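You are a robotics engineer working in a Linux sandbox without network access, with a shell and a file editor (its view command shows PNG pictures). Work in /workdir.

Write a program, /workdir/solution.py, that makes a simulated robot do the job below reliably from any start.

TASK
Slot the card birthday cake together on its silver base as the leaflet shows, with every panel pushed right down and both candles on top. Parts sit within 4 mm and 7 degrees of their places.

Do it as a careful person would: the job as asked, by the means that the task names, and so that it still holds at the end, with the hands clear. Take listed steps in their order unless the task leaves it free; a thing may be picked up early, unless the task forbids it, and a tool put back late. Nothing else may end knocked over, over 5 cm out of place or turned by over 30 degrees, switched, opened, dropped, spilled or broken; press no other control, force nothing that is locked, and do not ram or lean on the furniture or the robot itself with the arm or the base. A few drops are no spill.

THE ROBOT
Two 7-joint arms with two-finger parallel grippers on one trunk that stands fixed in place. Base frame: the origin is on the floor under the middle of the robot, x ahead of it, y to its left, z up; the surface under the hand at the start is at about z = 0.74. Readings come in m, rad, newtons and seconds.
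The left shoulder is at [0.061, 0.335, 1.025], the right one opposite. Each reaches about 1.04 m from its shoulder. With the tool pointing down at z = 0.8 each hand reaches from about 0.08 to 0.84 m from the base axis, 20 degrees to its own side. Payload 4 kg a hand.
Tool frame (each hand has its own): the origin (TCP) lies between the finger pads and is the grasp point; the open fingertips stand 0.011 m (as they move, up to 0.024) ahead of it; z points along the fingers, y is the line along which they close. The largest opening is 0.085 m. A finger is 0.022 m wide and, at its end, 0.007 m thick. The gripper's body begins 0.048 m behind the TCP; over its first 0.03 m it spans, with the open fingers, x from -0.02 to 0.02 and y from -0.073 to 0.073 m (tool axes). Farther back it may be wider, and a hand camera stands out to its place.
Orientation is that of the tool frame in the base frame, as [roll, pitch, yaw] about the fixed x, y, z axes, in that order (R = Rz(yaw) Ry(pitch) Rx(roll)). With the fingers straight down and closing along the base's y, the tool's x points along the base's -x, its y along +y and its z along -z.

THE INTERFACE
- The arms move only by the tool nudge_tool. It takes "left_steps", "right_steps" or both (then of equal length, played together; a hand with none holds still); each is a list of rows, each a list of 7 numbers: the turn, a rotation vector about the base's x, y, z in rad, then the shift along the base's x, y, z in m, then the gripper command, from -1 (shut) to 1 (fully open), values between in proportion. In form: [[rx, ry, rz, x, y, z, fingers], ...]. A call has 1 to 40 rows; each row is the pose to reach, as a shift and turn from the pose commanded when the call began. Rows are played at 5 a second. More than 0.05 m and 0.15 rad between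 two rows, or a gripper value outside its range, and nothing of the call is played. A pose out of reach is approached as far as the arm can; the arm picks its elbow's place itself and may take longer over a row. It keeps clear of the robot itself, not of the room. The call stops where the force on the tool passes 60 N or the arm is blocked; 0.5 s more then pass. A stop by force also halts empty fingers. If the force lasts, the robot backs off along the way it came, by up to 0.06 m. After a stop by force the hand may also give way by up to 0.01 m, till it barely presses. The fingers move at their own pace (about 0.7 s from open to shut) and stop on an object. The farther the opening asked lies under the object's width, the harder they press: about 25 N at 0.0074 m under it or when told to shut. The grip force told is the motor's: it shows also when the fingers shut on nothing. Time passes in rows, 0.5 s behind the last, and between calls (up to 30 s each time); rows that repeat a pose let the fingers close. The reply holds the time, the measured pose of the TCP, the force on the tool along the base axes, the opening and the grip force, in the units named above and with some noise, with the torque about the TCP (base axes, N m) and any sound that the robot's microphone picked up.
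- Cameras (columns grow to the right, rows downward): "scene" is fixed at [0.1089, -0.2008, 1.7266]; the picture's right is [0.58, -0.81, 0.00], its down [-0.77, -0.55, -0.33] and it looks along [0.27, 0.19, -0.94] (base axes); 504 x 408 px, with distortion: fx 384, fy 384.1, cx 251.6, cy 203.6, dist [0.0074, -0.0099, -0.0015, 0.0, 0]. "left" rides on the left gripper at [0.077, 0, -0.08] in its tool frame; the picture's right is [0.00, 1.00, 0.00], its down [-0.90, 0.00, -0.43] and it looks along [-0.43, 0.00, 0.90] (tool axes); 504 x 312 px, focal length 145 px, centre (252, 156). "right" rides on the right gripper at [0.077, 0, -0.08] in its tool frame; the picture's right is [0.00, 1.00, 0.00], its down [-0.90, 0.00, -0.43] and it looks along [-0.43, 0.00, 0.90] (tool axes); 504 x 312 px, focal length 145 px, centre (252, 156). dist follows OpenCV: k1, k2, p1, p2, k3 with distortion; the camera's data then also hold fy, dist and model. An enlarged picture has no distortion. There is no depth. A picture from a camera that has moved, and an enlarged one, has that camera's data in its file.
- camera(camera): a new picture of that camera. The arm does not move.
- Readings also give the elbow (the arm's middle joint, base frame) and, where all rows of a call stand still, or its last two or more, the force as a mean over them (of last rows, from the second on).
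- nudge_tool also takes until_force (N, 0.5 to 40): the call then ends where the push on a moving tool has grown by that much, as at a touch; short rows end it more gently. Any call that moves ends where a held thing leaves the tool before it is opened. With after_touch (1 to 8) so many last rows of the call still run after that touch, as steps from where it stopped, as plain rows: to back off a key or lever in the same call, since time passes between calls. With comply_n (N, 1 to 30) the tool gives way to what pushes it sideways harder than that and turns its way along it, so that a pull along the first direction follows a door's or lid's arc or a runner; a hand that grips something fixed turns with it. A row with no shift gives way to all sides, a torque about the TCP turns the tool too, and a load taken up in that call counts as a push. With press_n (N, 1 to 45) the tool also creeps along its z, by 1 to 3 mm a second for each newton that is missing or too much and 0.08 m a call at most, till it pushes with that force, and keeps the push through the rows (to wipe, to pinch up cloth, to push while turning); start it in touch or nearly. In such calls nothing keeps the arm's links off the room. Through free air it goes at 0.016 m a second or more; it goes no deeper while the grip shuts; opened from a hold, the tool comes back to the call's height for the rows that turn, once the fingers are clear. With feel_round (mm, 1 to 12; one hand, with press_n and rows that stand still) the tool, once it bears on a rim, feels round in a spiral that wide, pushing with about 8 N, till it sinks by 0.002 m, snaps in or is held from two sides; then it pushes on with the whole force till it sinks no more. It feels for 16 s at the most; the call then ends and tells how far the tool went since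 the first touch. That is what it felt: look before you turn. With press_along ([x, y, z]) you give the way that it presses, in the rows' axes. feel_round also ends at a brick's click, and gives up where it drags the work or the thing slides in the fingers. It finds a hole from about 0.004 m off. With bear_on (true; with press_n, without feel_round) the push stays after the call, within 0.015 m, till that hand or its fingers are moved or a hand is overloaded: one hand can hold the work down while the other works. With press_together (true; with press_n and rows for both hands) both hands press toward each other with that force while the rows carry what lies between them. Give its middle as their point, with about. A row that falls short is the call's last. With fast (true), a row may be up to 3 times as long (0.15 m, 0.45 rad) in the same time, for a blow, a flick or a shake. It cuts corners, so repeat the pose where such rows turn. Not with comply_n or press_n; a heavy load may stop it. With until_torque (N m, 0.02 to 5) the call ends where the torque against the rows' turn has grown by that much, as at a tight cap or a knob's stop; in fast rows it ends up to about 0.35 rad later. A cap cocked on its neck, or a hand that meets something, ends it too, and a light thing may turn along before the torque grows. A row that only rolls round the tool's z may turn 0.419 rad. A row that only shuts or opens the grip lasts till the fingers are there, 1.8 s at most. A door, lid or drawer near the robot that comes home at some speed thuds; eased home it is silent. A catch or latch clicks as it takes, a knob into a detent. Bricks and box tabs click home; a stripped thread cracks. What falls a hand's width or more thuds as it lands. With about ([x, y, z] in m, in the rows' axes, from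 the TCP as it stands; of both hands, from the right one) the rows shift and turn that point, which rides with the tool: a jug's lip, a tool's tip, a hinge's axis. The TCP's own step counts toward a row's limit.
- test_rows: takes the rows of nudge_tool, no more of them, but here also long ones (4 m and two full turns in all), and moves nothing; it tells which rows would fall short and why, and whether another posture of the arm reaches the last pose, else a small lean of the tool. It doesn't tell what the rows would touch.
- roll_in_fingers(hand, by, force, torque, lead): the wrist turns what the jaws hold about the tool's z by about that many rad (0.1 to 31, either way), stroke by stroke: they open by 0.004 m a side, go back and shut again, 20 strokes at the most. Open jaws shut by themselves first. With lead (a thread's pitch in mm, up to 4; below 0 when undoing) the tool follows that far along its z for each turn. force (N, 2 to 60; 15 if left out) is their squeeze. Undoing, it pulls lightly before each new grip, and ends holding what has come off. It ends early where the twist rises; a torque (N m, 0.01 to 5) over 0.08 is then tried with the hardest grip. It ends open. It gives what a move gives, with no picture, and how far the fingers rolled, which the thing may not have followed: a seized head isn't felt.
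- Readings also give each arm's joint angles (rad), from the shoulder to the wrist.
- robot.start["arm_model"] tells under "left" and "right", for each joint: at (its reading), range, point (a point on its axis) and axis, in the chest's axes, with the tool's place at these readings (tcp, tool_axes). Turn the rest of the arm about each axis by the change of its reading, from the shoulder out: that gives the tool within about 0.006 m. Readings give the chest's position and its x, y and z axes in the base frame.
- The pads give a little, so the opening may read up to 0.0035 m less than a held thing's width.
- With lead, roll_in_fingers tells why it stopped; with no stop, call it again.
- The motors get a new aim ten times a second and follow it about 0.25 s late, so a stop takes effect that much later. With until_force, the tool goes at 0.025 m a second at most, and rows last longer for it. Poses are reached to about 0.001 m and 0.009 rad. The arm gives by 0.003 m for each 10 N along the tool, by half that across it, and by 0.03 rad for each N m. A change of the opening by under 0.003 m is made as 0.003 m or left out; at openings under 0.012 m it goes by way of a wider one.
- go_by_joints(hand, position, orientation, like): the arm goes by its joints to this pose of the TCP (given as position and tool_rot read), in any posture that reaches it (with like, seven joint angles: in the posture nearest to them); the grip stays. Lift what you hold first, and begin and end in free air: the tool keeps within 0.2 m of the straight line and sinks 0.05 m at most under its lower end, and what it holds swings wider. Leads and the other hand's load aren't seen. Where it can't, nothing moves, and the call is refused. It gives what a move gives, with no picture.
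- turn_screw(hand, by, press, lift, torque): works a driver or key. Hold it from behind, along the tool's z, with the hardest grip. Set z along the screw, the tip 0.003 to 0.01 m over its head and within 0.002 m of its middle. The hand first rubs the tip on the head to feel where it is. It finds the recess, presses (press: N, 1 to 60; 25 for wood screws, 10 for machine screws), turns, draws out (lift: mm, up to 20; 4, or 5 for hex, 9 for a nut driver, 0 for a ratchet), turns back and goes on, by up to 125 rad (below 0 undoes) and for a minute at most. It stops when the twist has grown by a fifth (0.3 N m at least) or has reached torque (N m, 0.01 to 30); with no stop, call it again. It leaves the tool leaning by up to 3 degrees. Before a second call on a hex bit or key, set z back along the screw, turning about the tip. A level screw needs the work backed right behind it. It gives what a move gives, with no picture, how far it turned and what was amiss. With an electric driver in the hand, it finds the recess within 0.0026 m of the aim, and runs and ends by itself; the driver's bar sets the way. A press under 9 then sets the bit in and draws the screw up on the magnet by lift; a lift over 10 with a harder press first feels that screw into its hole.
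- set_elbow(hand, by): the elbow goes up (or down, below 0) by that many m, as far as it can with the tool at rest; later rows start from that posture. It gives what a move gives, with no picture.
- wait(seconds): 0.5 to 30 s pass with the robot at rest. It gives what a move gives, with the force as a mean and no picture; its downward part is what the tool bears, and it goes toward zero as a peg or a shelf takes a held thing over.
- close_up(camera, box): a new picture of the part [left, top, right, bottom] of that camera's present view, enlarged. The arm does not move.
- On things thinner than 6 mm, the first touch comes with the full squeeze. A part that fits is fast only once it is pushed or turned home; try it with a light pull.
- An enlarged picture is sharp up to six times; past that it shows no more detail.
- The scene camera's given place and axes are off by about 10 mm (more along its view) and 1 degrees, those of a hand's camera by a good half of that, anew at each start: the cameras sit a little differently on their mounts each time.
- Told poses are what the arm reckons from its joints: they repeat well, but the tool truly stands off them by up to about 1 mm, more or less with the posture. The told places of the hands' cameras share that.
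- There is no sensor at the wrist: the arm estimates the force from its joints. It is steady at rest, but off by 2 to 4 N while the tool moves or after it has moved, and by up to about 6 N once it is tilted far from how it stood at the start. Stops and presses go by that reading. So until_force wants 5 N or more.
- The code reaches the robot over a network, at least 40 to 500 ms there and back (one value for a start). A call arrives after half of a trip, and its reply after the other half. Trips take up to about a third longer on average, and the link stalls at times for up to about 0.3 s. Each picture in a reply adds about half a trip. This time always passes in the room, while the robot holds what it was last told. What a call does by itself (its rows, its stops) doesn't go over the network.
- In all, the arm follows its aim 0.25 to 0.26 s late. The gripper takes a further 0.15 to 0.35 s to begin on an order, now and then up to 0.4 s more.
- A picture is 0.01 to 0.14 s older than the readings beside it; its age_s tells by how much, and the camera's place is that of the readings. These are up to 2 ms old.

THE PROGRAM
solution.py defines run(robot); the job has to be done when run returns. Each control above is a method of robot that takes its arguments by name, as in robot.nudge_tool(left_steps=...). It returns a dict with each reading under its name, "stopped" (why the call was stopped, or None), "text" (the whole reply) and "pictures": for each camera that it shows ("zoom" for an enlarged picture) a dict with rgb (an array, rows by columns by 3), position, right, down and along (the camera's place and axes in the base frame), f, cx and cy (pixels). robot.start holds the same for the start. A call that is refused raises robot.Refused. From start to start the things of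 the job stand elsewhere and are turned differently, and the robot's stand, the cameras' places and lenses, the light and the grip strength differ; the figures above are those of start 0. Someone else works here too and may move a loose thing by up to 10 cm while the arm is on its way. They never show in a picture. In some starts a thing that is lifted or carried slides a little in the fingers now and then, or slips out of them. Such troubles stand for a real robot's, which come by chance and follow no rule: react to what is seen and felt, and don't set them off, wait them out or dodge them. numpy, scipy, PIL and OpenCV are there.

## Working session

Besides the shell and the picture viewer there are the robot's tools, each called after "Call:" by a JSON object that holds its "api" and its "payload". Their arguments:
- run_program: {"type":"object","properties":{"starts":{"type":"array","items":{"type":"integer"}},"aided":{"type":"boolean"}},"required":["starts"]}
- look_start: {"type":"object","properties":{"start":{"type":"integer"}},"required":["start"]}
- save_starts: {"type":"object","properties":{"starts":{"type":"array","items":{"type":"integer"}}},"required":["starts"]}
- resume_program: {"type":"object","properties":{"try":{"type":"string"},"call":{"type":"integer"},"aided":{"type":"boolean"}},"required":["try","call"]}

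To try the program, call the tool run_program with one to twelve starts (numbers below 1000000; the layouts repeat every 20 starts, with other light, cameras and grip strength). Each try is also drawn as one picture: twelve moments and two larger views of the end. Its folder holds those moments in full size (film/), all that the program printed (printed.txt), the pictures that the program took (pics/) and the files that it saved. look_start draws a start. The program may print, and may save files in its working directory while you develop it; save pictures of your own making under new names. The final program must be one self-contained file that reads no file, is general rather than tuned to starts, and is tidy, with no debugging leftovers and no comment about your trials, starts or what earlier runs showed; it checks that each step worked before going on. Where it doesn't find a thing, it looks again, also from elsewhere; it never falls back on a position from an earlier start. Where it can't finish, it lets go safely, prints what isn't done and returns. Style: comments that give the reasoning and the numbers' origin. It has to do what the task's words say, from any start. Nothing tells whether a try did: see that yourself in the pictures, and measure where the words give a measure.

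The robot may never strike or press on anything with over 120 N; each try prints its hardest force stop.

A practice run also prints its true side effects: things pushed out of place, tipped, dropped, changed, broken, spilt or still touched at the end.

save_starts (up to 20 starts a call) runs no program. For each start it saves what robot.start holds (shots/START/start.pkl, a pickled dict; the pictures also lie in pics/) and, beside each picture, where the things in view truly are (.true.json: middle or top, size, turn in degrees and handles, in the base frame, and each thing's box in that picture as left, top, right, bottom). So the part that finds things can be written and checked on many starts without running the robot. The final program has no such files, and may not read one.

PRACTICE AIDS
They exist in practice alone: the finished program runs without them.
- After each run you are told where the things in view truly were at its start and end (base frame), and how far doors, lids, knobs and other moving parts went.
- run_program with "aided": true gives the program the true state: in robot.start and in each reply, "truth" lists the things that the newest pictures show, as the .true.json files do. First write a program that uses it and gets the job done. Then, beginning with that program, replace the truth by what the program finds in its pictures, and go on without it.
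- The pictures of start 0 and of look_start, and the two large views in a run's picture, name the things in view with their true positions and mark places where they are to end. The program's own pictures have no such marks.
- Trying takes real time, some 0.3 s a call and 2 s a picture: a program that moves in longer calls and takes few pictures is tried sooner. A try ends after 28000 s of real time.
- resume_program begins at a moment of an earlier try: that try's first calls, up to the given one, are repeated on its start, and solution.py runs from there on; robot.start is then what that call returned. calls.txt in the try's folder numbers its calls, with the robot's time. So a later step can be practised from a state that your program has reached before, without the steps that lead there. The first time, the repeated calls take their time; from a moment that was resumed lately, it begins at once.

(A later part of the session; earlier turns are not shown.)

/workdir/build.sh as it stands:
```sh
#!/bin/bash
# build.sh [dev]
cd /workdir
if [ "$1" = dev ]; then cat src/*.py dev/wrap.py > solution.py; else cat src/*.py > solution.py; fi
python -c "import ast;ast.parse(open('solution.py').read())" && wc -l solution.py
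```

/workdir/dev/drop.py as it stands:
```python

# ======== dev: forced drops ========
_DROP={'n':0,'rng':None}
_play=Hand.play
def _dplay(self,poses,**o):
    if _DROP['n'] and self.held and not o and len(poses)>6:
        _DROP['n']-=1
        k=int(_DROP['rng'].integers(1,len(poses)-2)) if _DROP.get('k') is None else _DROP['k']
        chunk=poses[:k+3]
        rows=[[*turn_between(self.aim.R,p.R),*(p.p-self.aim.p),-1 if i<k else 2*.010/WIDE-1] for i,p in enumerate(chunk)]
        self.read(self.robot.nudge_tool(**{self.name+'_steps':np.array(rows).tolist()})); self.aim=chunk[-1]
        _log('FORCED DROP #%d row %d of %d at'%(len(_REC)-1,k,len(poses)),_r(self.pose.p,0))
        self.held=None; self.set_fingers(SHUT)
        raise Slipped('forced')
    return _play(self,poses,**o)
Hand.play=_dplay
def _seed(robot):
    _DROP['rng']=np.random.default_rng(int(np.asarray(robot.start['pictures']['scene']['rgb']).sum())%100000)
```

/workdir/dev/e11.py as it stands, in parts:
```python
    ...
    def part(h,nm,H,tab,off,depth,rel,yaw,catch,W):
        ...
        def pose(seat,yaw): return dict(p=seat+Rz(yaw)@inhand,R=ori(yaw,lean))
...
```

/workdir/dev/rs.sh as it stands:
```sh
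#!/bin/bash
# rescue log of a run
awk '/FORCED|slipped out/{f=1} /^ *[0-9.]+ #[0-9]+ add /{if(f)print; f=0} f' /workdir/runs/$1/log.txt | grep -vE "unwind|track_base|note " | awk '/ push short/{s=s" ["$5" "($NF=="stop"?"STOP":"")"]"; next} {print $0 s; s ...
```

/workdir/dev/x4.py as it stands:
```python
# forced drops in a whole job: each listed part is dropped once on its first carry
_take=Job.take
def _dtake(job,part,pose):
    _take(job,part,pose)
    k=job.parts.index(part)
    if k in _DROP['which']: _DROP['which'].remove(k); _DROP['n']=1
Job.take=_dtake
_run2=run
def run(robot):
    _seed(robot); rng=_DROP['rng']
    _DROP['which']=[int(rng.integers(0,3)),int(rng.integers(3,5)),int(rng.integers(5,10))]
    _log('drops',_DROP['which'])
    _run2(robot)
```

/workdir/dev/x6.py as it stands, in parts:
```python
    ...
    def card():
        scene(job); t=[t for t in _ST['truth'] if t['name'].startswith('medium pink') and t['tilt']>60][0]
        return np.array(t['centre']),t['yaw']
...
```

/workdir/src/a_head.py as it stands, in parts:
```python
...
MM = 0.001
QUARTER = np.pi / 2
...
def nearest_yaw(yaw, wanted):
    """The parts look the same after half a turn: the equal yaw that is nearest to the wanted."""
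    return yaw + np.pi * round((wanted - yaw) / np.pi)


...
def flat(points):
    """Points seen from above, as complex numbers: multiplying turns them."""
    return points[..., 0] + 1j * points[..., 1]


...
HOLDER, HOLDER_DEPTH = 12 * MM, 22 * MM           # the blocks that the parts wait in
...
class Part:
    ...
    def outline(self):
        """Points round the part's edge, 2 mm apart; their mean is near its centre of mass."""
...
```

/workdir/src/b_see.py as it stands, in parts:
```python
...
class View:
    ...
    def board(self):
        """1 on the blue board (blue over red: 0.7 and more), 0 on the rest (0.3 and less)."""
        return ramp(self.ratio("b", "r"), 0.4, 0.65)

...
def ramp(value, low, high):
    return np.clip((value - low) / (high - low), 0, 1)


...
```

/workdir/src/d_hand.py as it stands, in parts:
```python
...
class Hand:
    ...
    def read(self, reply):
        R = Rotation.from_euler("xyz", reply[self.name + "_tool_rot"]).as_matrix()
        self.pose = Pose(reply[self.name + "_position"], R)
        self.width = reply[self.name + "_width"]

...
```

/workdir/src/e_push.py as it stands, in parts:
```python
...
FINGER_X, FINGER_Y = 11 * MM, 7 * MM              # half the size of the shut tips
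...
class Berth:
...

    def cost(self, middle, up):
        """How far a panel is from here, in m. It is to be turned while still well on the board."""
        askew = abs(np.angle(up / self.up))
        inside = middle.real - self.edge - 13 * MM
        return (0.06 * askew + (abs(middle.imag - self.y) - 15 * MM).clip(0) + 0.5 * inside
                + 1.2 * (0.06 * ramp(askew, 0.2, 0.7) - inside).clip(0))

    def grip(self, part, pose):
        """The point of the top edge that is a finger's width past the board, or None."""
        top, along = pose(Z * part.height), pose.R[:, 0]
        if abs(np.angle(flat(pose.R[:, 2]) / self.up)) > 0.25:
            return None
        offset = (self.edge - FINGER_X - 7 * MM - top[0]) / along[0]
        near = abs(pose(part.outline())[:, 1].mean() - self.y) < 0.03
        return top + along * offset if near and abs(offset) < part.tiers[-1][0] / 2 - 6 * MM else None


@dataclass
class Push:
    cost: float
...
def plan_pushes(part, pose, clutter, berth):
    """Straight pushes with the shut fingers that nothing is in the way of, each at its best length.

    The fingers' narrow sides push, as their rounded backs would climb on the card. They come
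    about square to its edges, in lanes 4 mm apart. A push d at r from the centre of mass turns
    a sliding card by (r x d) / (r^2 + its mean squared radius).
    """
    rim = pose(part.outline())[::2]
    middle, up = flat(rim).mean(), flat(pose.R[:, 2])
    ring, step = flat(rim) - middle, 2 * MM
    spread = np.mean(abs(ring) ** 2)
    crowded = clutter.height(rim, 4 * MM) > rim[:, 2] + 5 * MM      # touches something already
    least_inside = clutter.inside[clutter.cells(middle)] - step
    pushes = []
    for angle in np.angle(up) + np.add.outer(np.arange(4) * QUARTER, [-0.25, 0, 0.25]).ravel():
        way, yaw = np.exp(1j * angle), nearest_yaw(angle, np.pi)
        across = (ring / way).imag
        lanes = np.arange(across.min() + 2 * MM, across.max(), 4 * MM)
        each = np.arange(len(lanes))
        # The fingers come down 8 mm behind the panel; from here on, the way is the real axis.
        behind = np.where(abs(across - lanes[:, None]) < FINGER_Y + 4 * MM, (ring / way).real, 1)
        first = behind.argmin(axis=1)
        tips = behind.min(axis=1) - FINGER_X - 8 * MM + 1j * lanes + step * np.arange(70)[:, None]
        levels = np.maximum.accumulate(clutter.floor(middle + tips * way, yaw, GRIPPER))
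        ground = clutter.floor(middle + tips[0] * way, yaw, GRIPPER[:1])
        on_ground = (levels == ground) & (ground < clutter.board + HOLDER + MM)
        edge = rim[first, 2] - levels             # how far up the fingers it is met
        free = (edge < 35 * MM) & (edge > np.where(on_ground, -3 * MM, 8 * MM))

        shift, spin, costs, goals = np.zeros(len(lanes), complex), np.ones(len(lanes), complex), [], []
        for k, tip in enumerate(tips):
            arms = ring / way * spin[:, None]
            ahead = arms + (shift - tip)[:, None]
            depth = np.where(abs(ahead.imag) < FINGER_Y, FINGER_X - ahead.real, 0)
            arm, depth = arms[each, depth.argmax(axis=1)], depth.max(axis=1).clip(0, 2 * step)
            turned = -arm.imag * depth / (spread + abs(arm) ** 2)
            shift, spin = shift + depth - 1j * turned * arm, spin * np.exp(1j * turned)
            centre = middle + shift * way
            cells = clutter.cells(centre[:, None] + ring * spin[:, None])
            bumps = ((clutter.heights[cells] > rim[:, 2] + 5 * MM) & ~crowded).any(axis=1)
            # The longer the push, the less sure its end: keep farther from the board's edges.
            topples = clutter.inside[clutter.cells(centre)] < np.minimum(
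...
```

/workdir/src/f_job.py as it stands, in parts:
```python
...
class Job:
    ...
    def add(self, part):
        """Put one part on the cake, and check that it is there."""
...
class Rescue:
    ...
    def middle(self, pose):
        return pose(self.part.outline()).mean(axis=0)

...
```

View /workdir/view/a.png

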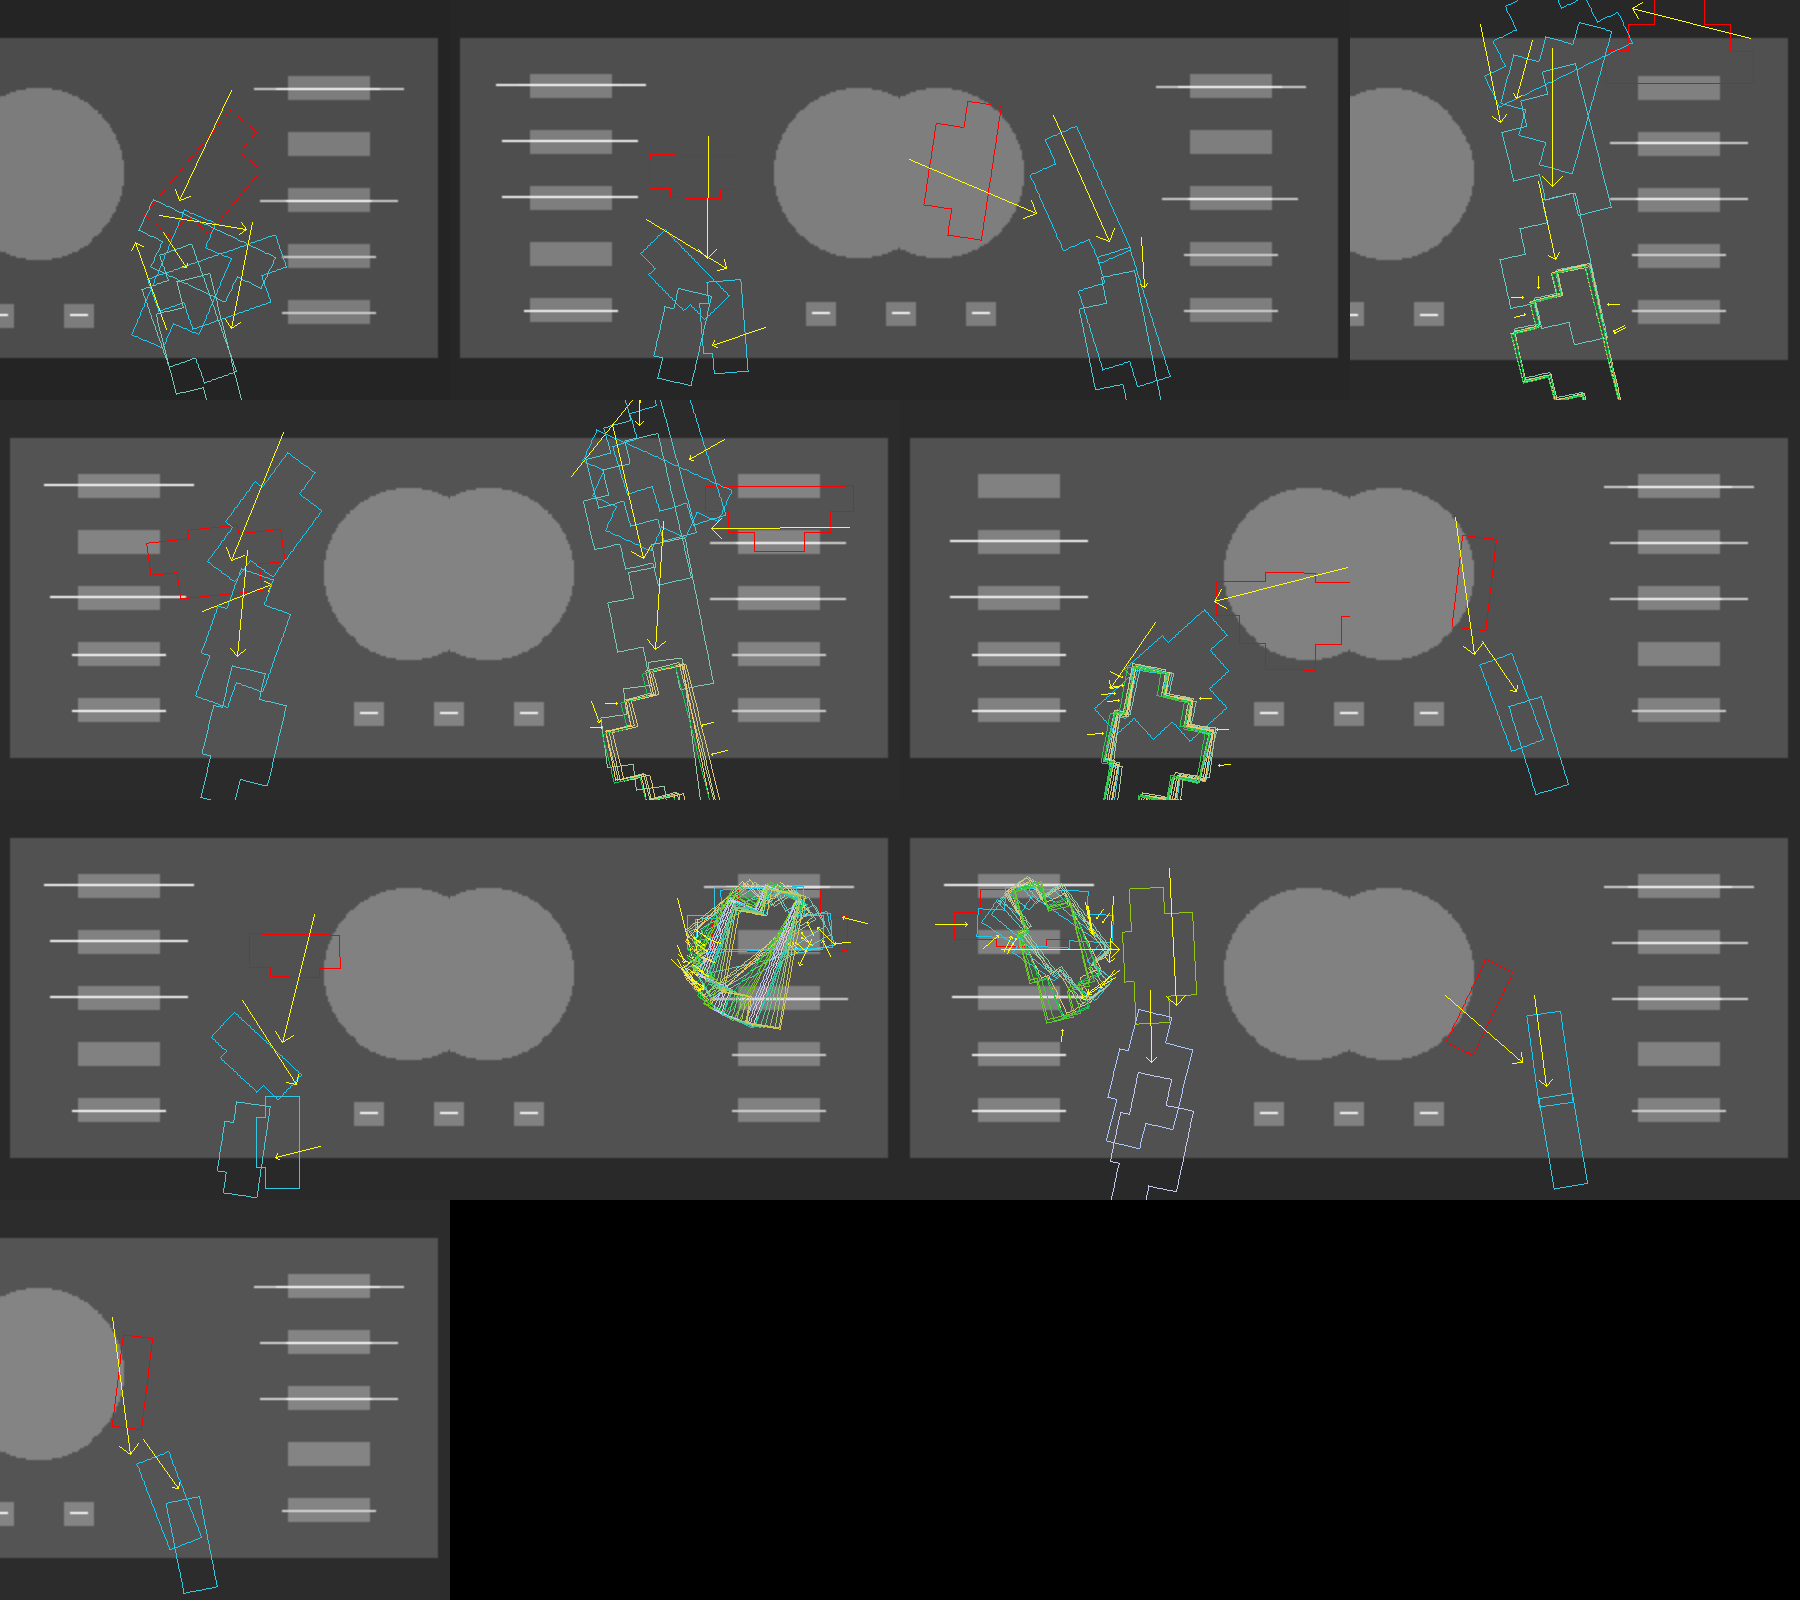

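```bash
cd /workdir && python - <<'E'
import re
p='src/e_push.py'; s=open(p).read()
old=s[s.index("    def cost(self, middle, up):"):s.index("@dataclass\nclass Push")]
new='''    def cost(self, middle, up):
        """How far a panel is from here, in m. It is turned in the gap, while well on the board."""
        askew, aside = abs(np.angle(up / self.up)), abs(middle.imag - self.y)
        inside = middle.real - self.edge - 11 * MM
        return (0.06 * askew * (1 - ramp(aside, 0.04, 0.1)) + 0.2 * ramp(aside, 0.04, 0.1)
                + (aside - 15 * MM).clip(0) + 0.5 * inside
                + 1.2 * (0.06 * ramp(askew, 0.2, 0.7) - inside).clip(0))

    def grip(self, part, pose):
        """The point of the top edge that is a finger's width past the board, or None."""
        top, along = pose(Z * part.height), pose.R[:, 0]
        if abs(np.angle(flat(pose.R[:, 2]) / self.up)) > 0.25:
            return None
        offset = (self.edge - FINGER_X - 7 * MM - top[0]) / along[0]
        near = abs(pose(part.outline())[:, 1].mean() - self.y) < 0.03
        return top + along * offset if near and abs(offset) < part.tiers[-1][0] / 2 - 3 * MM else None


'''
s=s.replace(old,new)
s=s.replace('''    The fingers' narrow sides push, as their rounded backs would climb on the card. They come
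    about square to its edges, in lanes 4 mm apart. A push d''','''    The fingers come about square to the card's edges, in lanes 4 mm apart. Only their narrow
    sides push a card on the floor, as their rounded backs would climb on it. A push d''')
s=s.replace('''    for angle in np.angle(up) + np.add.outer(np.arange(4) * QUARTER, [-0.25, 0, 0.25]).ravel():
        way, yaw = np.exp(1j * angle), nearest_yaw(angle, np.pi)
''','''    angles = np.angle(up) + np.add.outer(np.arange(4) * QUARTER, [-0.25, 0, 0.25]).ravel()
    for angle, backs in itertools.product(angles, (False, True)):
        way, yaw = np.exp(1j * angle), nearest_yaw(angle + backs * QUARTER, np.pi)
        front, half = (FINGER_Y + 3 * MM, FINGER_X) if backs else (FINGER_X, FINGER_Y)
''')
s=s.replace("< FINGER_Y + 4 * MM, (ring","< half + 4 * MM, (ring")
s=s.replace("behind.min(axis=1) - FINGER_X - 8 * MM","behind.min(axis=1) - front - 8 * MM")
s=s.replace("on_ground = (levels == ground) & (ground < clutter.board + HOLDER + MM)","on_ground = (levels == ground) & (ground < clutter.board + HOLDER + MM) & (not backs)")
s=s.replace("np.where(abs(ahead.imag) < FINGER_Y, FINGER_X - ahead.real, 0)","np.where(abs(ahead.imag) < half, front - ahead.real, 0)")
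open(p,'w').write(s)
E
./build.sh && time python dev/t17.py | grep -v pinches
```

```text
1616 solution.py
032_start0 medium cream panel ok 5 1.5s
032_start1 low pink panel ok 3 1.0s
032_start1 medium cream panel ok 2 1.2s
032_start2 tall cream panel ok 6 1.5s
032_start3 medium pink panel ok 4 1.3s
032_start3 tall cream panel ok 5 1.2s
032_start4 tall pink panel ok 4 1.2s
032_start4 low cream panel ok 2 0.8s
032_start5 low pink panel ok 3 0.7s
032_start5 medium cream panel ok 6 1.0s
032_start6 medium pink panel ok 4 1.1s
032_start6 low cream panel ok 2 0.7s
032_start7 low cream panel ok 2 1.0s
real	1m3.187s
user	0m58.795s
sys	0m4.589s
```

```bash
cd /workdir && cat src/*.py dev/wrap.py dev/drop.py dev/x4.py > solution.py
```

```text
(no output)
```

Call:
{"api": "run_program", "payload": {"starts": [1,5,7,11,12,4], "aided": true}}

```text
start 1: the program ran to its end; ended at 1441 s after 619 calls; force stops 0; side effects: none; picture: runs/042_start1/film.png
truly, at the start (base frame, m): low pink card panel middle [0.328, 0.305, 0.771], turned -90.0 degrees; medium pink card panel middle [0.497, 0.305, 0.785], turned -90.0 degrees; tall pink card panel middle [0.553, 0.305, 0.798], turned -90.0 degrees; medium pink card panel middle [0.441, 0.305, 0.785], turned -90.0 degrees; low pink card panel middle [0.384, 0.305, 0.771], turned -90.0 degrees; low cream card panel middle [0.384, -0.275, 0.767], turned -90.0 degrees; medium cream card panel middle [0.44, -0.275, 0.781], turned -90.0 degrees; tall cream card panel middle [0.552, -0.275, 0.794], turned -90.0 degrees; medium cream card panel middle [0.496, -0.275, 0.781], turned -90.0 degrees; low cream card panel middle [0.328, -0.275, 0.767], turned -90.0 degrees; card candle middle [0.325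, 0.055, 0.777], turned -90.0 degrees; card candle middle [0.325, -0.025, 0.777], turned -90.0 degrees; slotted silver base middle [0.465, 0.015, 0.756], turned -90.0 degrees; blue project board middle [0.44, 0.015, 0.751], turned -90.0 degrees; birthday cake leaflet middle [0.76, 0.061, 0.873], turned -88.0 degrees
truly, at the end (base frame, m): low pink card panel middle [0.359, 0.032, 0.751], turned -104.0 degrees; medium pink card panel middle [0.494, 0.011, 0.788], turned -87.0 degrees; tall pink card panel middle [0.464, 0.011, 0.801], turned -87.0 degrees; medium pink card panel middle [0.434, 0.009, 0.788], turned -87.0 degrees; low pink card panel middle [0.522, 0.013, 0.774], turned -87.0 degrees; low cream card panel middle [0.384, -0.275, 0.767], turned -90.0 degrees; medium cream card panel middle [0.44, -0.275, 0.781], turned -90.0 degrees; tall cream card panel middle [0.552, -0.275, 0.794], turned -90.0 degrees; medium cream card panel middle [0.496, -0.275, 0.781], turned -90.0 degrees; low cream card panel middle [0.328, -0.275, 0.767], turned -90.0 degrees; card candle middle [0.325, 0.055, 0.777], turned -90.0 degrees; card candle middle [0.325, -0.025, 0.777], turned -90.0 degrees; slotted silver base middle [0.464, 0.011, 0.756], turned -87.0 degrees; blue project board middle [0.44, 0.015, 0.751], turned -90.0 degrees; birthday cake leaflet middle [0.76, 0.061, 0.873], turned -88.0 degrees
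Stopped: the fallen low pink panel could not be picked up.
Not done: low pink panel, tall cream panel, medium cream panel, medium cream panel, low cream panel, low cream panel, candle, candle

start 5: the program ran to its end; ended at 1318 s after 668 calls; force stops 0; side effects: none; picture: runs/042_start5/film.png
truly, at the start (base frame, m): low pink card panel middle [0.278, 0.255, 0.771], turned -90.0 degrees; medium pink card panel middle [0.447, 0.255, 0.785], turned -90.0 degrees; tall pink card panel middle [0.503, 0.255, 0.798], turned -90.0 degrees; medium pink card panel middle [0.391, 0.255, 0.785], turned -90.0 degrees; low pink card panel middle [0.334, 0.255, 0.771], turned -90.0 degrees; low cream card panel middle [0.334, -0.325, 0.767], turned -90.0 degrees; medium cream card panel middle [0.39, -0.325, 0.781], turned -90.0 degrees; tall cream card panel middle [0.502, -0.325, 0.794], turned -90.0 degrees; medium cream card panel middle [0.446, -0.325, 0.781], turned -90.0 degrees; low cream card panel middle [0.278, -0.325, 0.767], turned -90.0 degrees; card candle middle [0.275, 0.005, 0.777], turned -90.0 degrees; card candle middle [0.275, -0.075, 0.777], turned -90.0 degrees; birthday cake leaflet middle [0.688, 0.094, 0.873], turned -94.0 degrees; slotted silver base middle [0.415, -0.035, 0.756], turned -90.0 degrees; blue project board middle [0.39, -0.035, 0.751], turned -90.0 degrees
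truly, at the end (base frame, m): low pink card panel middle [0.356, -0.037, 0.774], turned -89.0 degrees; medium pink card panel middle [0.444, -0.036, 0.788], turned -89.0 degrees; tall pink card panel middle [0.414, -0.037, 0.801], turned -89.0 degrees; medium pink card panel middle [0.383, -0.037, 0.789], turned -89.0 degrees; low pink card panel middle [0.472, -0.036, 0.774], turned -89.0 degrees; low cream card panel middle [0.397, -0.059, 0.841], turned -21.0 degrees; medium cream card panel middle [0.414, -0.067, 0.793], turned 1.0 degrees; tall cream card panel middle [0.413, -0.037, 0.806], turned 1.0 degrees; medium cream card panel middle [0.413, -0.007, 0.793], turned 1.0 degrees; low cream card panel middle [0.412, 0.021, 0.779], turned 1.0 degrees; card candle middle [0.275, 0.005, 0.777], turned -90.0 degrees; card candle middle [0.275, -0.075, 0.777], turned -90.0 degrees; birthday cake leaflet middle [0.688, 0.094, 0.873], turned -94.0 degrees; slotted silver base middle [0.414, -0.036, 0.756], turned -89.0 degrees; blue project board middle [0.39, -0.035, 0.751], turned -90.0 degrees
Stopped: the low cream panel was not found.
Not done: low cream panel, candle, candle

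start 7: the program ran to its end; ended at 883 s after 337 calls; force stops 0; side effects: none; picture: runs/042_start7/film.png
truly, at the start (base frame, m): low pink card panel middle [0.428, 0.305, 0.771], turned -90.0 degrees; medium pink card panel middle [0.597, 0.305, 0.785], turned -90.0 degrees; tall pink card panel middle [0.653, 0.305, 0.798], turned -90.0 degrees; medium pink card panel middle [0.541, 0.305, 0.785], turned -90.0 degrees; low pink card panel middle [0.484, 0.305, 0.771], turned -90.0 degrees; low cream card panel middle [0.484, -0.275, 0.767], turned -90.0 degrees; medium cream card panel middle [0.54, -0.275, 0.781], turned -90.0 degrees; tall cream card panel middle [0.652, -0.275, 0.794], turned -90.0 degrees; medium cream card panel middle [0.596, -0.275, 0.781], turned -90.0 degrees; low cream card panel middle [0.428, -0.275, 0.767], turned -90.0 degrees; card candle middle [0.425, 0.055, 0.777], turned -90.0 degrees; card candle middle [0.425, -0.025, 0.777], turned -90.0 degrees; slotted silver base middle [0.565, 0.015, 0.756], turned -90.0 degrees; blue project board middle [0.54, 0.015, 0.751], turned -90.0 degrees; birthday cake leaflet middle [0.851, -0.047, 0.873], turned -95.0 degrees
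truly, at the end (base frame, m): low pink card panel middle [0.428, 0.305, 0.771], turned -90.0 degrees; medium pink card panel middle [0.595, 0.015, 0.788], turned -90.0 degrees; tall pink card panel middle [0.565, 0.015, 0.801], turned -90.0 degrees; medium pink card panel middle [0.389, 0.193, 0.751], turned -15.0 degrees; low pink card panel middle [0.484, 0.305, 0.771], turned -90.0 degrees; low cream card panel middle [0.484, -0.275, 0.767], turned -90.0 degrees; medium cream card panel middle [0.54, -0.275, 0.781], turned -90.0 degrees; tall cream card panel middle [0.652, -0.275, 0.794], turned -90.0 degrees; medium cream card panel middle [0.596, -0.275, 0.781], turned -90.0 degrees; low cream card panel middle [0.428, -0.275, 0.767], turned -90.0 degrees; card candle middle [0.425, 0.055, 0.777], turned -90.0 degrees; card candle middle [0.425, -0.025, 0.777], turned -90.0 degrees; slotted silver base middle [0.565, 0.015, 0.756], turned -90.0 degrees; blue project board middle [0.54, 0.015, 0.751], turned -90.0 degrees; birthday cake leaflet middle [0.851, -0.047, 0.873], turned -95.0 degrees
Stopped: the fallen medium pink panel could not be picked up.
Not done: medium pink panel, low pink panel, low pink panel, tall cream panel, medium cream panel, medium cream panel, low cream panel, low cream panel, candle, candle

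start 11: the program ran to its end; ended at 337 s after 164 calls; force stops 0; side effects: none; picture: runs/042_start11/film.png
truly, at the start (base frame, m): low pink card panel middle [0.328, 0.205, 0.771], turned -90.0 degrees; medium pink card panel middle [0.497, 0.205, 0.785], turned -90.0 degrees; tall pink card panel middle [0.553, 0.205, 0.798], turned -90.0 degrees; medium pink card panel middle [0.441, 0.205, 0.785], turned -90.0 degrees; low pink card panel middle [0.384, 0.205, 0.771], turned -90.0 degrees; low cream card panel middle [0.384, -0.375, 0.767], turned -90.0 degrees; medium cream card panel middle [0.44, -0.375, 0.781], turned -90.0 degrees; tall cream card panel middle [0.552, -0.375, 0.794], turned -90.0 degrees; medium cream card panel middle [0.496, -0.375, 0.781], turned -90.0 degrees; low cream card panel middle [0.328, -0.375, 0.767], turned -90.0 degrees; card candle middle [0.325, -0.045, 0.777], turned -90.0 degrees; card candle middle [0.325, -0.125, 0.777], turned -90.0 degrees; slotted silver base middle [0.465, -0.085, 0.756], turned -90.0 degrees; blue project board middle [0.44, -0.085, 0.751], turned -90.0 degrees; birthday cake leaflet middle [0.765, -0.023, 0.873], turned -76.0 degrees
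truly, at the end (base frame, m): low pink card panel middle [0.328, 0.205, 0.771], turned -90.0 degrees; medium pink card panel middle [0.495, -0.085, 0.788], turned -90.0 degrees; tall pink card panel middle [0.462, -0.085, 0.802], turned -90.0 degrees; medium pink card panel middle [0.435, -0.085, 0.788], turned -90.0 degrees; low pink card panel middle [0.384, 0.206, 0.771], turned -90.0 degrees; low cream card panel middle [0.384, -0.375, 0.767], turned -90.0 degrees; medium cream card panel middle [0.44, -0.375, 0.781], turned -90.0 degrees; tall cream card panel middle [0.552, -0.375, 0.794], turned -90.0 degrees; medium cream card panel middle [0.496, -0.375, 0.781], turned -90.0 degrees; low cream card panel middle [0.328, -0.375, 0.767], turned -90.0 degrees; card candle middle [0.325, -0.045, 0.777], turned -90.0 degrees; card candle middle [0.325, -0.125, 0.777], turned -90.0 degrees; slotted silver base middle [0.465, -0.085, 0.756], turned -90.0 degrees; blue project board middle [0.44, -0.085, 0.751], turned -90.0 degrees; birthday cake leaflet middle [0.765, -0.023, 0.873], turned -76.0 degrees
Stopped: the left hand did not get there: out of reach.
Not done: low pink panel, low pink panel, tall cream panel, medium cream panel, medium cream panel, low cream panel, low cream panel, candle, candle

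start 12: the program ran to its end; ended at 450 s after 272 calls; force stops 0; side effects: none; picture: runs/042_start12/film.png
truly, at the start (base frame, m): low pink card panel middle [0.378, 0.405, 0.771], turned -90.0 degrees; medium pink card panel middle [0.547, 0.405, 0.785], turned -90.0 degrees; tall pink card panel middle [0.603, 0.405, 0.798], turned -90.0 degrees; medium pink card panel middle [0.491, 0.405, 0.785], turned -90.0 degrees; low pink card panel middle [0.434, 0.405, 0.771], turned -90.0 degrees; low cream card panel middle [0.434, -0.175, 0.767], turned -90.0 degrees; medium cream card panel middle [0.49, -0.175, 0.781], turned -90.0 degrees; tall cream card panel middle [0.602, -0.175, 0.794], turned -90.0 degrees; medium cream card panel middle [0.546, -0.175, 0.781], turned -90.0 degrees; low cream card panel middle [0.378, -0.175, 0.767], turned -90.0 degrees; card candle middle [0.375, 0.155, 0.777], turned -90.0 degrees; card candle middle [0.375, 0.075, 0.777], turned -90.0 degrees; slotted silver base middle [0.515, 0.115, 0.756], turned -90.0 degrees; blue project board middle [0.49, 0.115, 0.751], turned -90.0 degrees; birthday cake leaflet middle [0.806, 0.153, 0.873], turned -85.0 degrees
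truly, at the end (base frame, m): low pink card panel middle [0.378, 0.405, 0.771], turned -90.0 degrees; medium pink card panel middle [0.545, 0.405, 0.785], turned -90.0 degrees; tall pink card panel middle [0.565, 0.384, 0.791], turned -90.0 degrees; medium pink card panel middle [0.491, 0.405, 0.785], turned -90.0 degrees; low pink card panel middle [0.434, 0.405, 0.771], turned -90.0 degrees; low cream card panel middle [0.434, -0.175, 0.767], turned -90.0 degrees; medium cream card panel middle [0.49, -0.175, 0.781], turned -90.0 degrees; tall cream card panel middle [0.602, -0.175, 0.794], turned -90.0 degrees; medium cream card panel middle [0.546, -0.175, 0.781], turned -90.0 degrees; low cream card panel middle [0.378, -0.175, 0.767], turned -90.0 degrees; card candle middle [0.375, 0.155, 0.777], turned -90.0 degrees; card candle middle [0.375, 0.075, 0.777], turned -90.0 degrees; slotted silver base middle [0.515, 0.115, 0.756], turned -90.0 degrees; blue project board middle [0.49, 0.115, 0.751], turned -90.0 degrees; birthday cake leaflet middle [0.806, 0.153, 0.873], turned -85.0 degrees
Stopped: the tall pink panel was not found.
Not done: tall pink panel, medium pink panel, medium pink panel, low pink panel, low pink panel, tall cream panel, medium cream panel, medium cream panel, low cream panel, low cream panel, candle, candle

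start 4: the program ran to its end; ended at 973 s after 385 calls; force stops 0; side effects: none; picture: runs/042_start4/film.png
truly, at the start (base frame, m): low pink card panel middle [0.278, 0.355, 0.771], turned -90.0 degrees; medium pink card panel middle [0.447, 0.355, 0.785], turned -90.0 degrees; tall pink card panel middle [0.503, 0.355, 0.798], turned -90.0 degrees; medium pink card panel middle [0.391, 0.355, 0.785], turned -90.0 degrees; low pink card panel middle [0.334, 0.355, 0.771], turned -90.0 degrees; low cream card panel middle [0.334, -0.225, 0.767], turned -90.0 degrees; medium cream card panel middle [0.39, -0.225, 0.781], turned -90.0 degrees; tall cream card panel middle [0.502, -0.225, 0.794], turned -90.0 degrees; medium cream card panel middle [0.446, -0.225, 0.781], turned -90.0 degrees; low cream card panel middle [0.278, -0.225, 0.767], turned -90.0 degrees; card candle middle [0.275, 0.105, 0.777], turned -90.0 degrees; card candle middle [0.275, 0.025, 0.777], turned -90.0 degrees; birthday cake leaflet middle [0.684, 0.133, 0.873], turned -90.0 degrees; slotted silver base middle [0.415, 0.065, 0.756], turned -90.0 degrees; blue project board middle [0.39, 0.065, 0.751], turned -90.0 degrees
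truly, at the end (base frame, m): low pink card panel middle [0.278, 0.355, 0.771], turned -90.0 degrees; medium pink card panel middle [0.446, 0.355, 0.785], turned -90.0 degrees; tall pink card panel middle [0.342, 0.244, 0.751], turned -89.0 degrees; medium pink card panel middle [0.39, 0.357, 0.785], turned -90.0 degrees; low pink card panel middle [0.334, 0.355, 0.771], turned -90.0 degrees; low cream card panel middle [0.334, -0.225, 0.767], turned -90.0 degrees; medium cream card panel middle [0.39, -0.225, 0.781], turned -90.0 degrees; tall cream card panel middle [0.502, -0.225, 0.794], turned -90.0 degrees; medium cream card panel middle [0.446, -0.225, 0.781], turned -90.0 degrees; low cream card panel middle [0.278, -0.225, 0.767], turned -90.0 degrees; card candle middle [0.275, 0.105, 0.777], turned -90.0 degrees; card candle middle [0.275, 0.025, 0.777], turned -90.0 degrees; blue project board middle [0.39, 0.065, 0.751], turned -90.0 degrees; slotted silver base middle [0.413, 0.09, 0.756], turned -88.0 degrees; birthday cake leaflet middle [0.684, 0.133, 0.873], turned -90.0 degrees
Stopped: the fallen tall pink panel could not be picked up.
Not done: tall pink panel, medium pink panel, medium pink panel, low pink panel, low pink panel, tall cream panel, medium cream panel, medium cream panel, low cream panel, low cream panel, candle, candle
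```

```bash
cd /workdir && dev/rs.sh 042_start1 | head -90
```

```text
 153.5 FORCED DROP #86 row 8 of 12 at [433, 14, 951]
 154.7 TROUBLE #87 forced
 164.8 #91 match_fallen at [396, 69, 764] up -179 tilt 100 score 0.88 err [-1.9, -0.5, 0.8] tyaw -91.0 ttilt 100 
 166.5 #93 match_fallen at [396, 69, 764] up -179 tilt 100 score 0.89 err [-1.7, 0.1, 1.1] tyaw -91.0 ttilt 100 
 189.7 #100 shove right [413, -18, 768] -> [445, 116] floor False goal [382, 166] cost 88  [0.0 ] [-0.5 ]
 189.7 #101 match_fallen at [383, 87, 762] up -153 tilt 93 score 0.87 err [0.3, 0.6, 2.4] tyaw -64.0 ttilt 93 
 214.3 #108 shove left [393, 11, 762] -> [372, 111] floor True goal [377, 167] cost 118  [3.7 ] [0.2 ]
 214.3 #109 match_fallen at [381, 109, 760] up -159 tilt 94 score 0.90 err [-0.6, -0.2, 2.1] tyaw -70.0 ttilt 94 
 233.4 #115 shove left [396, 25, 762] -> [389, 90] floor True goal [368, 165] cost 102  [3.8 ] [0.1 ]
 233.4 #116 match_fallen at [376, 139, 758] up -158 tilt 92 score 0.87 err [-1.3, -0.4, 1.2] tyaw -68.0 ttilt 91 
 252.3 #122 shove left [400, 200, 750] -> [297, 186] floor True goal [324, 140] cost 56  [3.8 STOP] [1.1 STOP]
 252.3 #123 match_fallen at [345, 127, 753] up -141 tilt 90 score 0.89 err [-1, -0.4, 2.2] tyaw -50.0 ttilt 90 
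 270.9 #129 shove left [405, 130, 750] -> [348, 172] floor True goal [297, 148] cost 31  [3.7 STOP] [-0.2 ]
 270.9 #130 match_fallen at [335, 128, 753] up -137 tilt 90 score 0.89 err [-0.4, -0.1, 2.1] tyaw -47.0 ttilt 90 
 288.9 #136 shove left [394, 136, 750] -> [340, 170] floor True goal [295, 144] cost 34  [3.8 STOP] [-0.3 ]
 288.9 #137 match_fallen at [325, 128, 753] up -134 tilt 90 score 0.88 err [-0.8, -0.1, 1.8] tyaw -44.0 ttilt 90 
 306.4 #143 shove left [384, 139, 750] -> [334, 167] floor True goal [294, 140] cost 44  [3.9 STOP] [0.2 ]
 306.4 #144 match_fallen at [317, 128, 753] up -130 tilt 90 score 0.89 err [-0.4, -0, 1.9] tyaw -40.0 ttilt 90 
 324.5 #150 shove left [278, 87, 750] -> [316, 131] floor True goal [349, 166] cost 61  [3.9 STOP] [1.0 ]
 324.5 #151 match_fallen at [349, 160, 753] up -138 tilt 90 score 0.87 err [-1.2, -0.9, 1.7] tyaw -48.0 ttilt 90 
 345.5 #157 shove left [408, 167, 750] -> [349, 207] floor True goal [296, 180] cost 9  [3.8 STOP] [0.1 ]
 345.5 #158 match_fallen at [340, 161, 753] up -134 tilt 90 score 0.88 err [-0.2, -0.4, 2.1] tyaw -44.0 ttilt 90 
 363.8 #164 shove left [399, 162, 750] -> [344, 194] floor True goal [296, 174] cost 15  [3.8 STOP] [1.1 ]
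 363.8 #165 match_fallen at [297, 184, 752] up -132 tilt 90 score 0.88 err [-0.4, 0.4, 1.3] tyaw -42.0 ttilt 90 
 385.5 #172 shove right [277, 260, 750] -> [247, 227] floor True goal [290, 169] cost 15  [3.4 ] [0.2 ]
 385.5 #173 match_fallen at [298, 181, 752] up -120 tilt 90 score 0.87 err [-0.1, 0.4, 1.2] tyaw -30.0 ttilt 90 
 405.9 #179 shove right [263, 252, 743] -> [242, 215] floor False goal [295, 165] cost 4  [0.3 ] [0.1 ]
 405.9 #180 match_fallen at [296, 172, 753] up -97 tilt 90 score 0.87 err [-0.4, 1.2, 1.9] tyaw -7.0 ttilt 90 
 428.5 TROUBLE #187 it slipped out of the fingers [13.6 STOP] [0.1 STOP]
 433.1 #188 scoop False left width 0.0 
 438.6 #190 match_fallen at [297, 172, 753] up -102 tilt 90 score 0.89 err [-0.6, -0.1, 1.9] tyaw -12.0 ttilt 90 
 463.2 #197 scoop True left width 2.4  [14.4 STOP] [0.2 ]
 470.7 #200 match_held from guess [-2.4, 1.3, 1.7] tilt -2.0 err [0, 0.2, 0] tyaw 180.0 ttilt 2 
 485.3 #209 regrip medium pink panel None  [4.0 STOP] [-0.4 ]
 485.3 #209 retrieve medium pink panel True (22.9s)
 491.4 #215 lower medium pink panel True  [-0.5 ] [-0.3 ]
 499.2 #221 press_down medium pink panel True  [5.7 STOP]
 499.2 #221 add medium pink panel None (23.3s)
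 558.1 FORCED DROP #254 row 5 of 12 at [371, 140, 924]
 559.8 TROUBLE #255 forced
 569.9 #259 match_fallen at [457, 46, 790] up -138 tilt 3 score 0.69 err [-63.6, 32.2, 13.9] tyaw -90.0 ttilt 0 
 572.0 #261 match_fallen at [491, -17, 813] up -126 tilt 80 score 0.57 err [-28.8, -30, 38.5] tyaw -90.0 ttilt 0 
 586.5 #267 shove left [502, 29, 827] -> [488, -7] floor False goal [484, -42] cost 493  [0.2 ] [-0.2 ]
 596.4 #270 match_fallen None 
 597.8 #272 match_fallen None 
 599.7 #274 match_fallen None 
 601.6 #276 match_fallen None 
 607.6 #279 match_fallen at [434, -19, 818] up -37 tilt 88 score 0.63 err [-88.1, -31.6, 43.7] tyaw -90.0 ttilt 0 
 614.7 #282 match_fallen None 
 616.6 #284 match_fallen None 
 622.0 #287 match_fallen at [464, 20, 805] up -179 tilt 144 score 0.56 err [-56.5, 5.9, 32.8] tyaw -90.0 ttilt 0 
 623.8 #289 match_fallen at [462, -43, 811] up 107 tilt 104 score 0.59 err [-58.6, -58.1, 37.1] tyaw -90.0 ttilt 0 
 640.6 #296 shove right [488, -43, 827] -> [448, -68] floor False goal [434, -61] cost 394  [0.2 ] [-0.3 ]
 643.1 #298 match_fallen None 
 644.6 #300 match_fallen at [461, 21, 807] up -9 tilt 178 score 0.62 err [-60, 7.2, 34.7] tyaw -90.0 ttilt 0 
 652.2 #303 match_fallen at [432, -19, 808] up -107 tilt 79 score 0.51 err [-88.5, -31.9, 33.7] tyaw -90.0 ttilt 0 
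 668.1 #310 shove right [450, -44, 827] -> [416, -43] floor False goal [418, -22] cost 479  [-0.2 ] [-0.3 ]
 670.2 #312 match_fallen None 
 672.1 #314 match_fallen None 
 674.4 #316 match_fallen None 
 676.2 #318 match_fallen None 
 683.1 #321 match_fallen None 
 690.8 #324 match_fallen None 
 699.0 #327 match_fallen at [429, 6, 784] up -1 tilt 152 score 0.77 err [-92.7, -8.4, 11.9] tyaw -90.0 ttilt 0 
 700.9 #329 match_fallen None 
 708.0 #332 match_fallen None 
 714.1 #335 match_fallen at [435, 18, 809] up 137 tilt 88 score 0.57 err [-84.4, 3.1, 35] tyaw -90.0 ttilt 0 
 715.8 #337 match_fallen None 
 722.6 #340 match_fallen None 
 725.3 #342 match_fallen None 
 728.1 #344 match_fallen None 
 734.0 #347 match_fallen at [464, 20, 808] up 178 tilt 148 score 0.65 err [-55.7, 5.9, 35.2] tyaw -90.0 ttilt 0 
 735.8 #349 match_fallen at [462, -43, 811] up 109 tilt 104 score 0.51 err [-58.2, -58.3, 37.1] tyaw -90.0 ttilt 0 
 752.0 #356 shove right [489, -42, 827] -> [451, -67] floor False goal [437, -60] cost 400  [-0.3 ] [-0.2 ]
 754.5 #358 match_fallen at [464, 39, 824] up 77 tilt 70 score 0.69 err [-57, 24, 49.5] tyaw -90.0 ttilt 0 
 761.3 #361 match_fallen at [434, 48, 804] up 129 tilt 86 score 0.55 err [-86, 33.1, 29.5] tyaw -90.0 ttilt 0 
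 775.6 #367 shove left [440, 78, 827] -> [416, 46] floor False goal [423, 29] cost 533  [-0.1 ] [-0.1 ]
 778.7 #369 match_fallen None 
 780.9 #371 match_fallen at [430, 10, 808] up 168 tilt 25 score 0.58 err [-89.9, -4.1, 32.4] tyaw -90.0 ttilt 0 
 782.6 #373 match_fallen None 
 784.5 #375 match_fallen at [435, -12, 808] up 142 tilt 85 score 0.67 err [-84.7, -27.1, 34.2] tyaw -90.0 ttilt 0 
 792.0 #378 match_fallen at [434, -44, 809] up 107 tilt 98 score 0.60 err [-87, -59.2, 35.4] tyaw -90.0 ttilt 0 
 810.1 #384 shove right [455, -33, 827] -> [337, -104] floor False goal [324, -110] cost 73  [-0.2 ] [-0.1 ]
 813.5 #386 match_fallen None 
 817.5 #388 match_fallen None 
 821.2 #390 match_fallen None 
 824.1 #392 match_fallen None 
 828.2 #394 match_fallen None 
 832.0 #396 match_fallen None 
 837.0 #398 match_fallen None 
```

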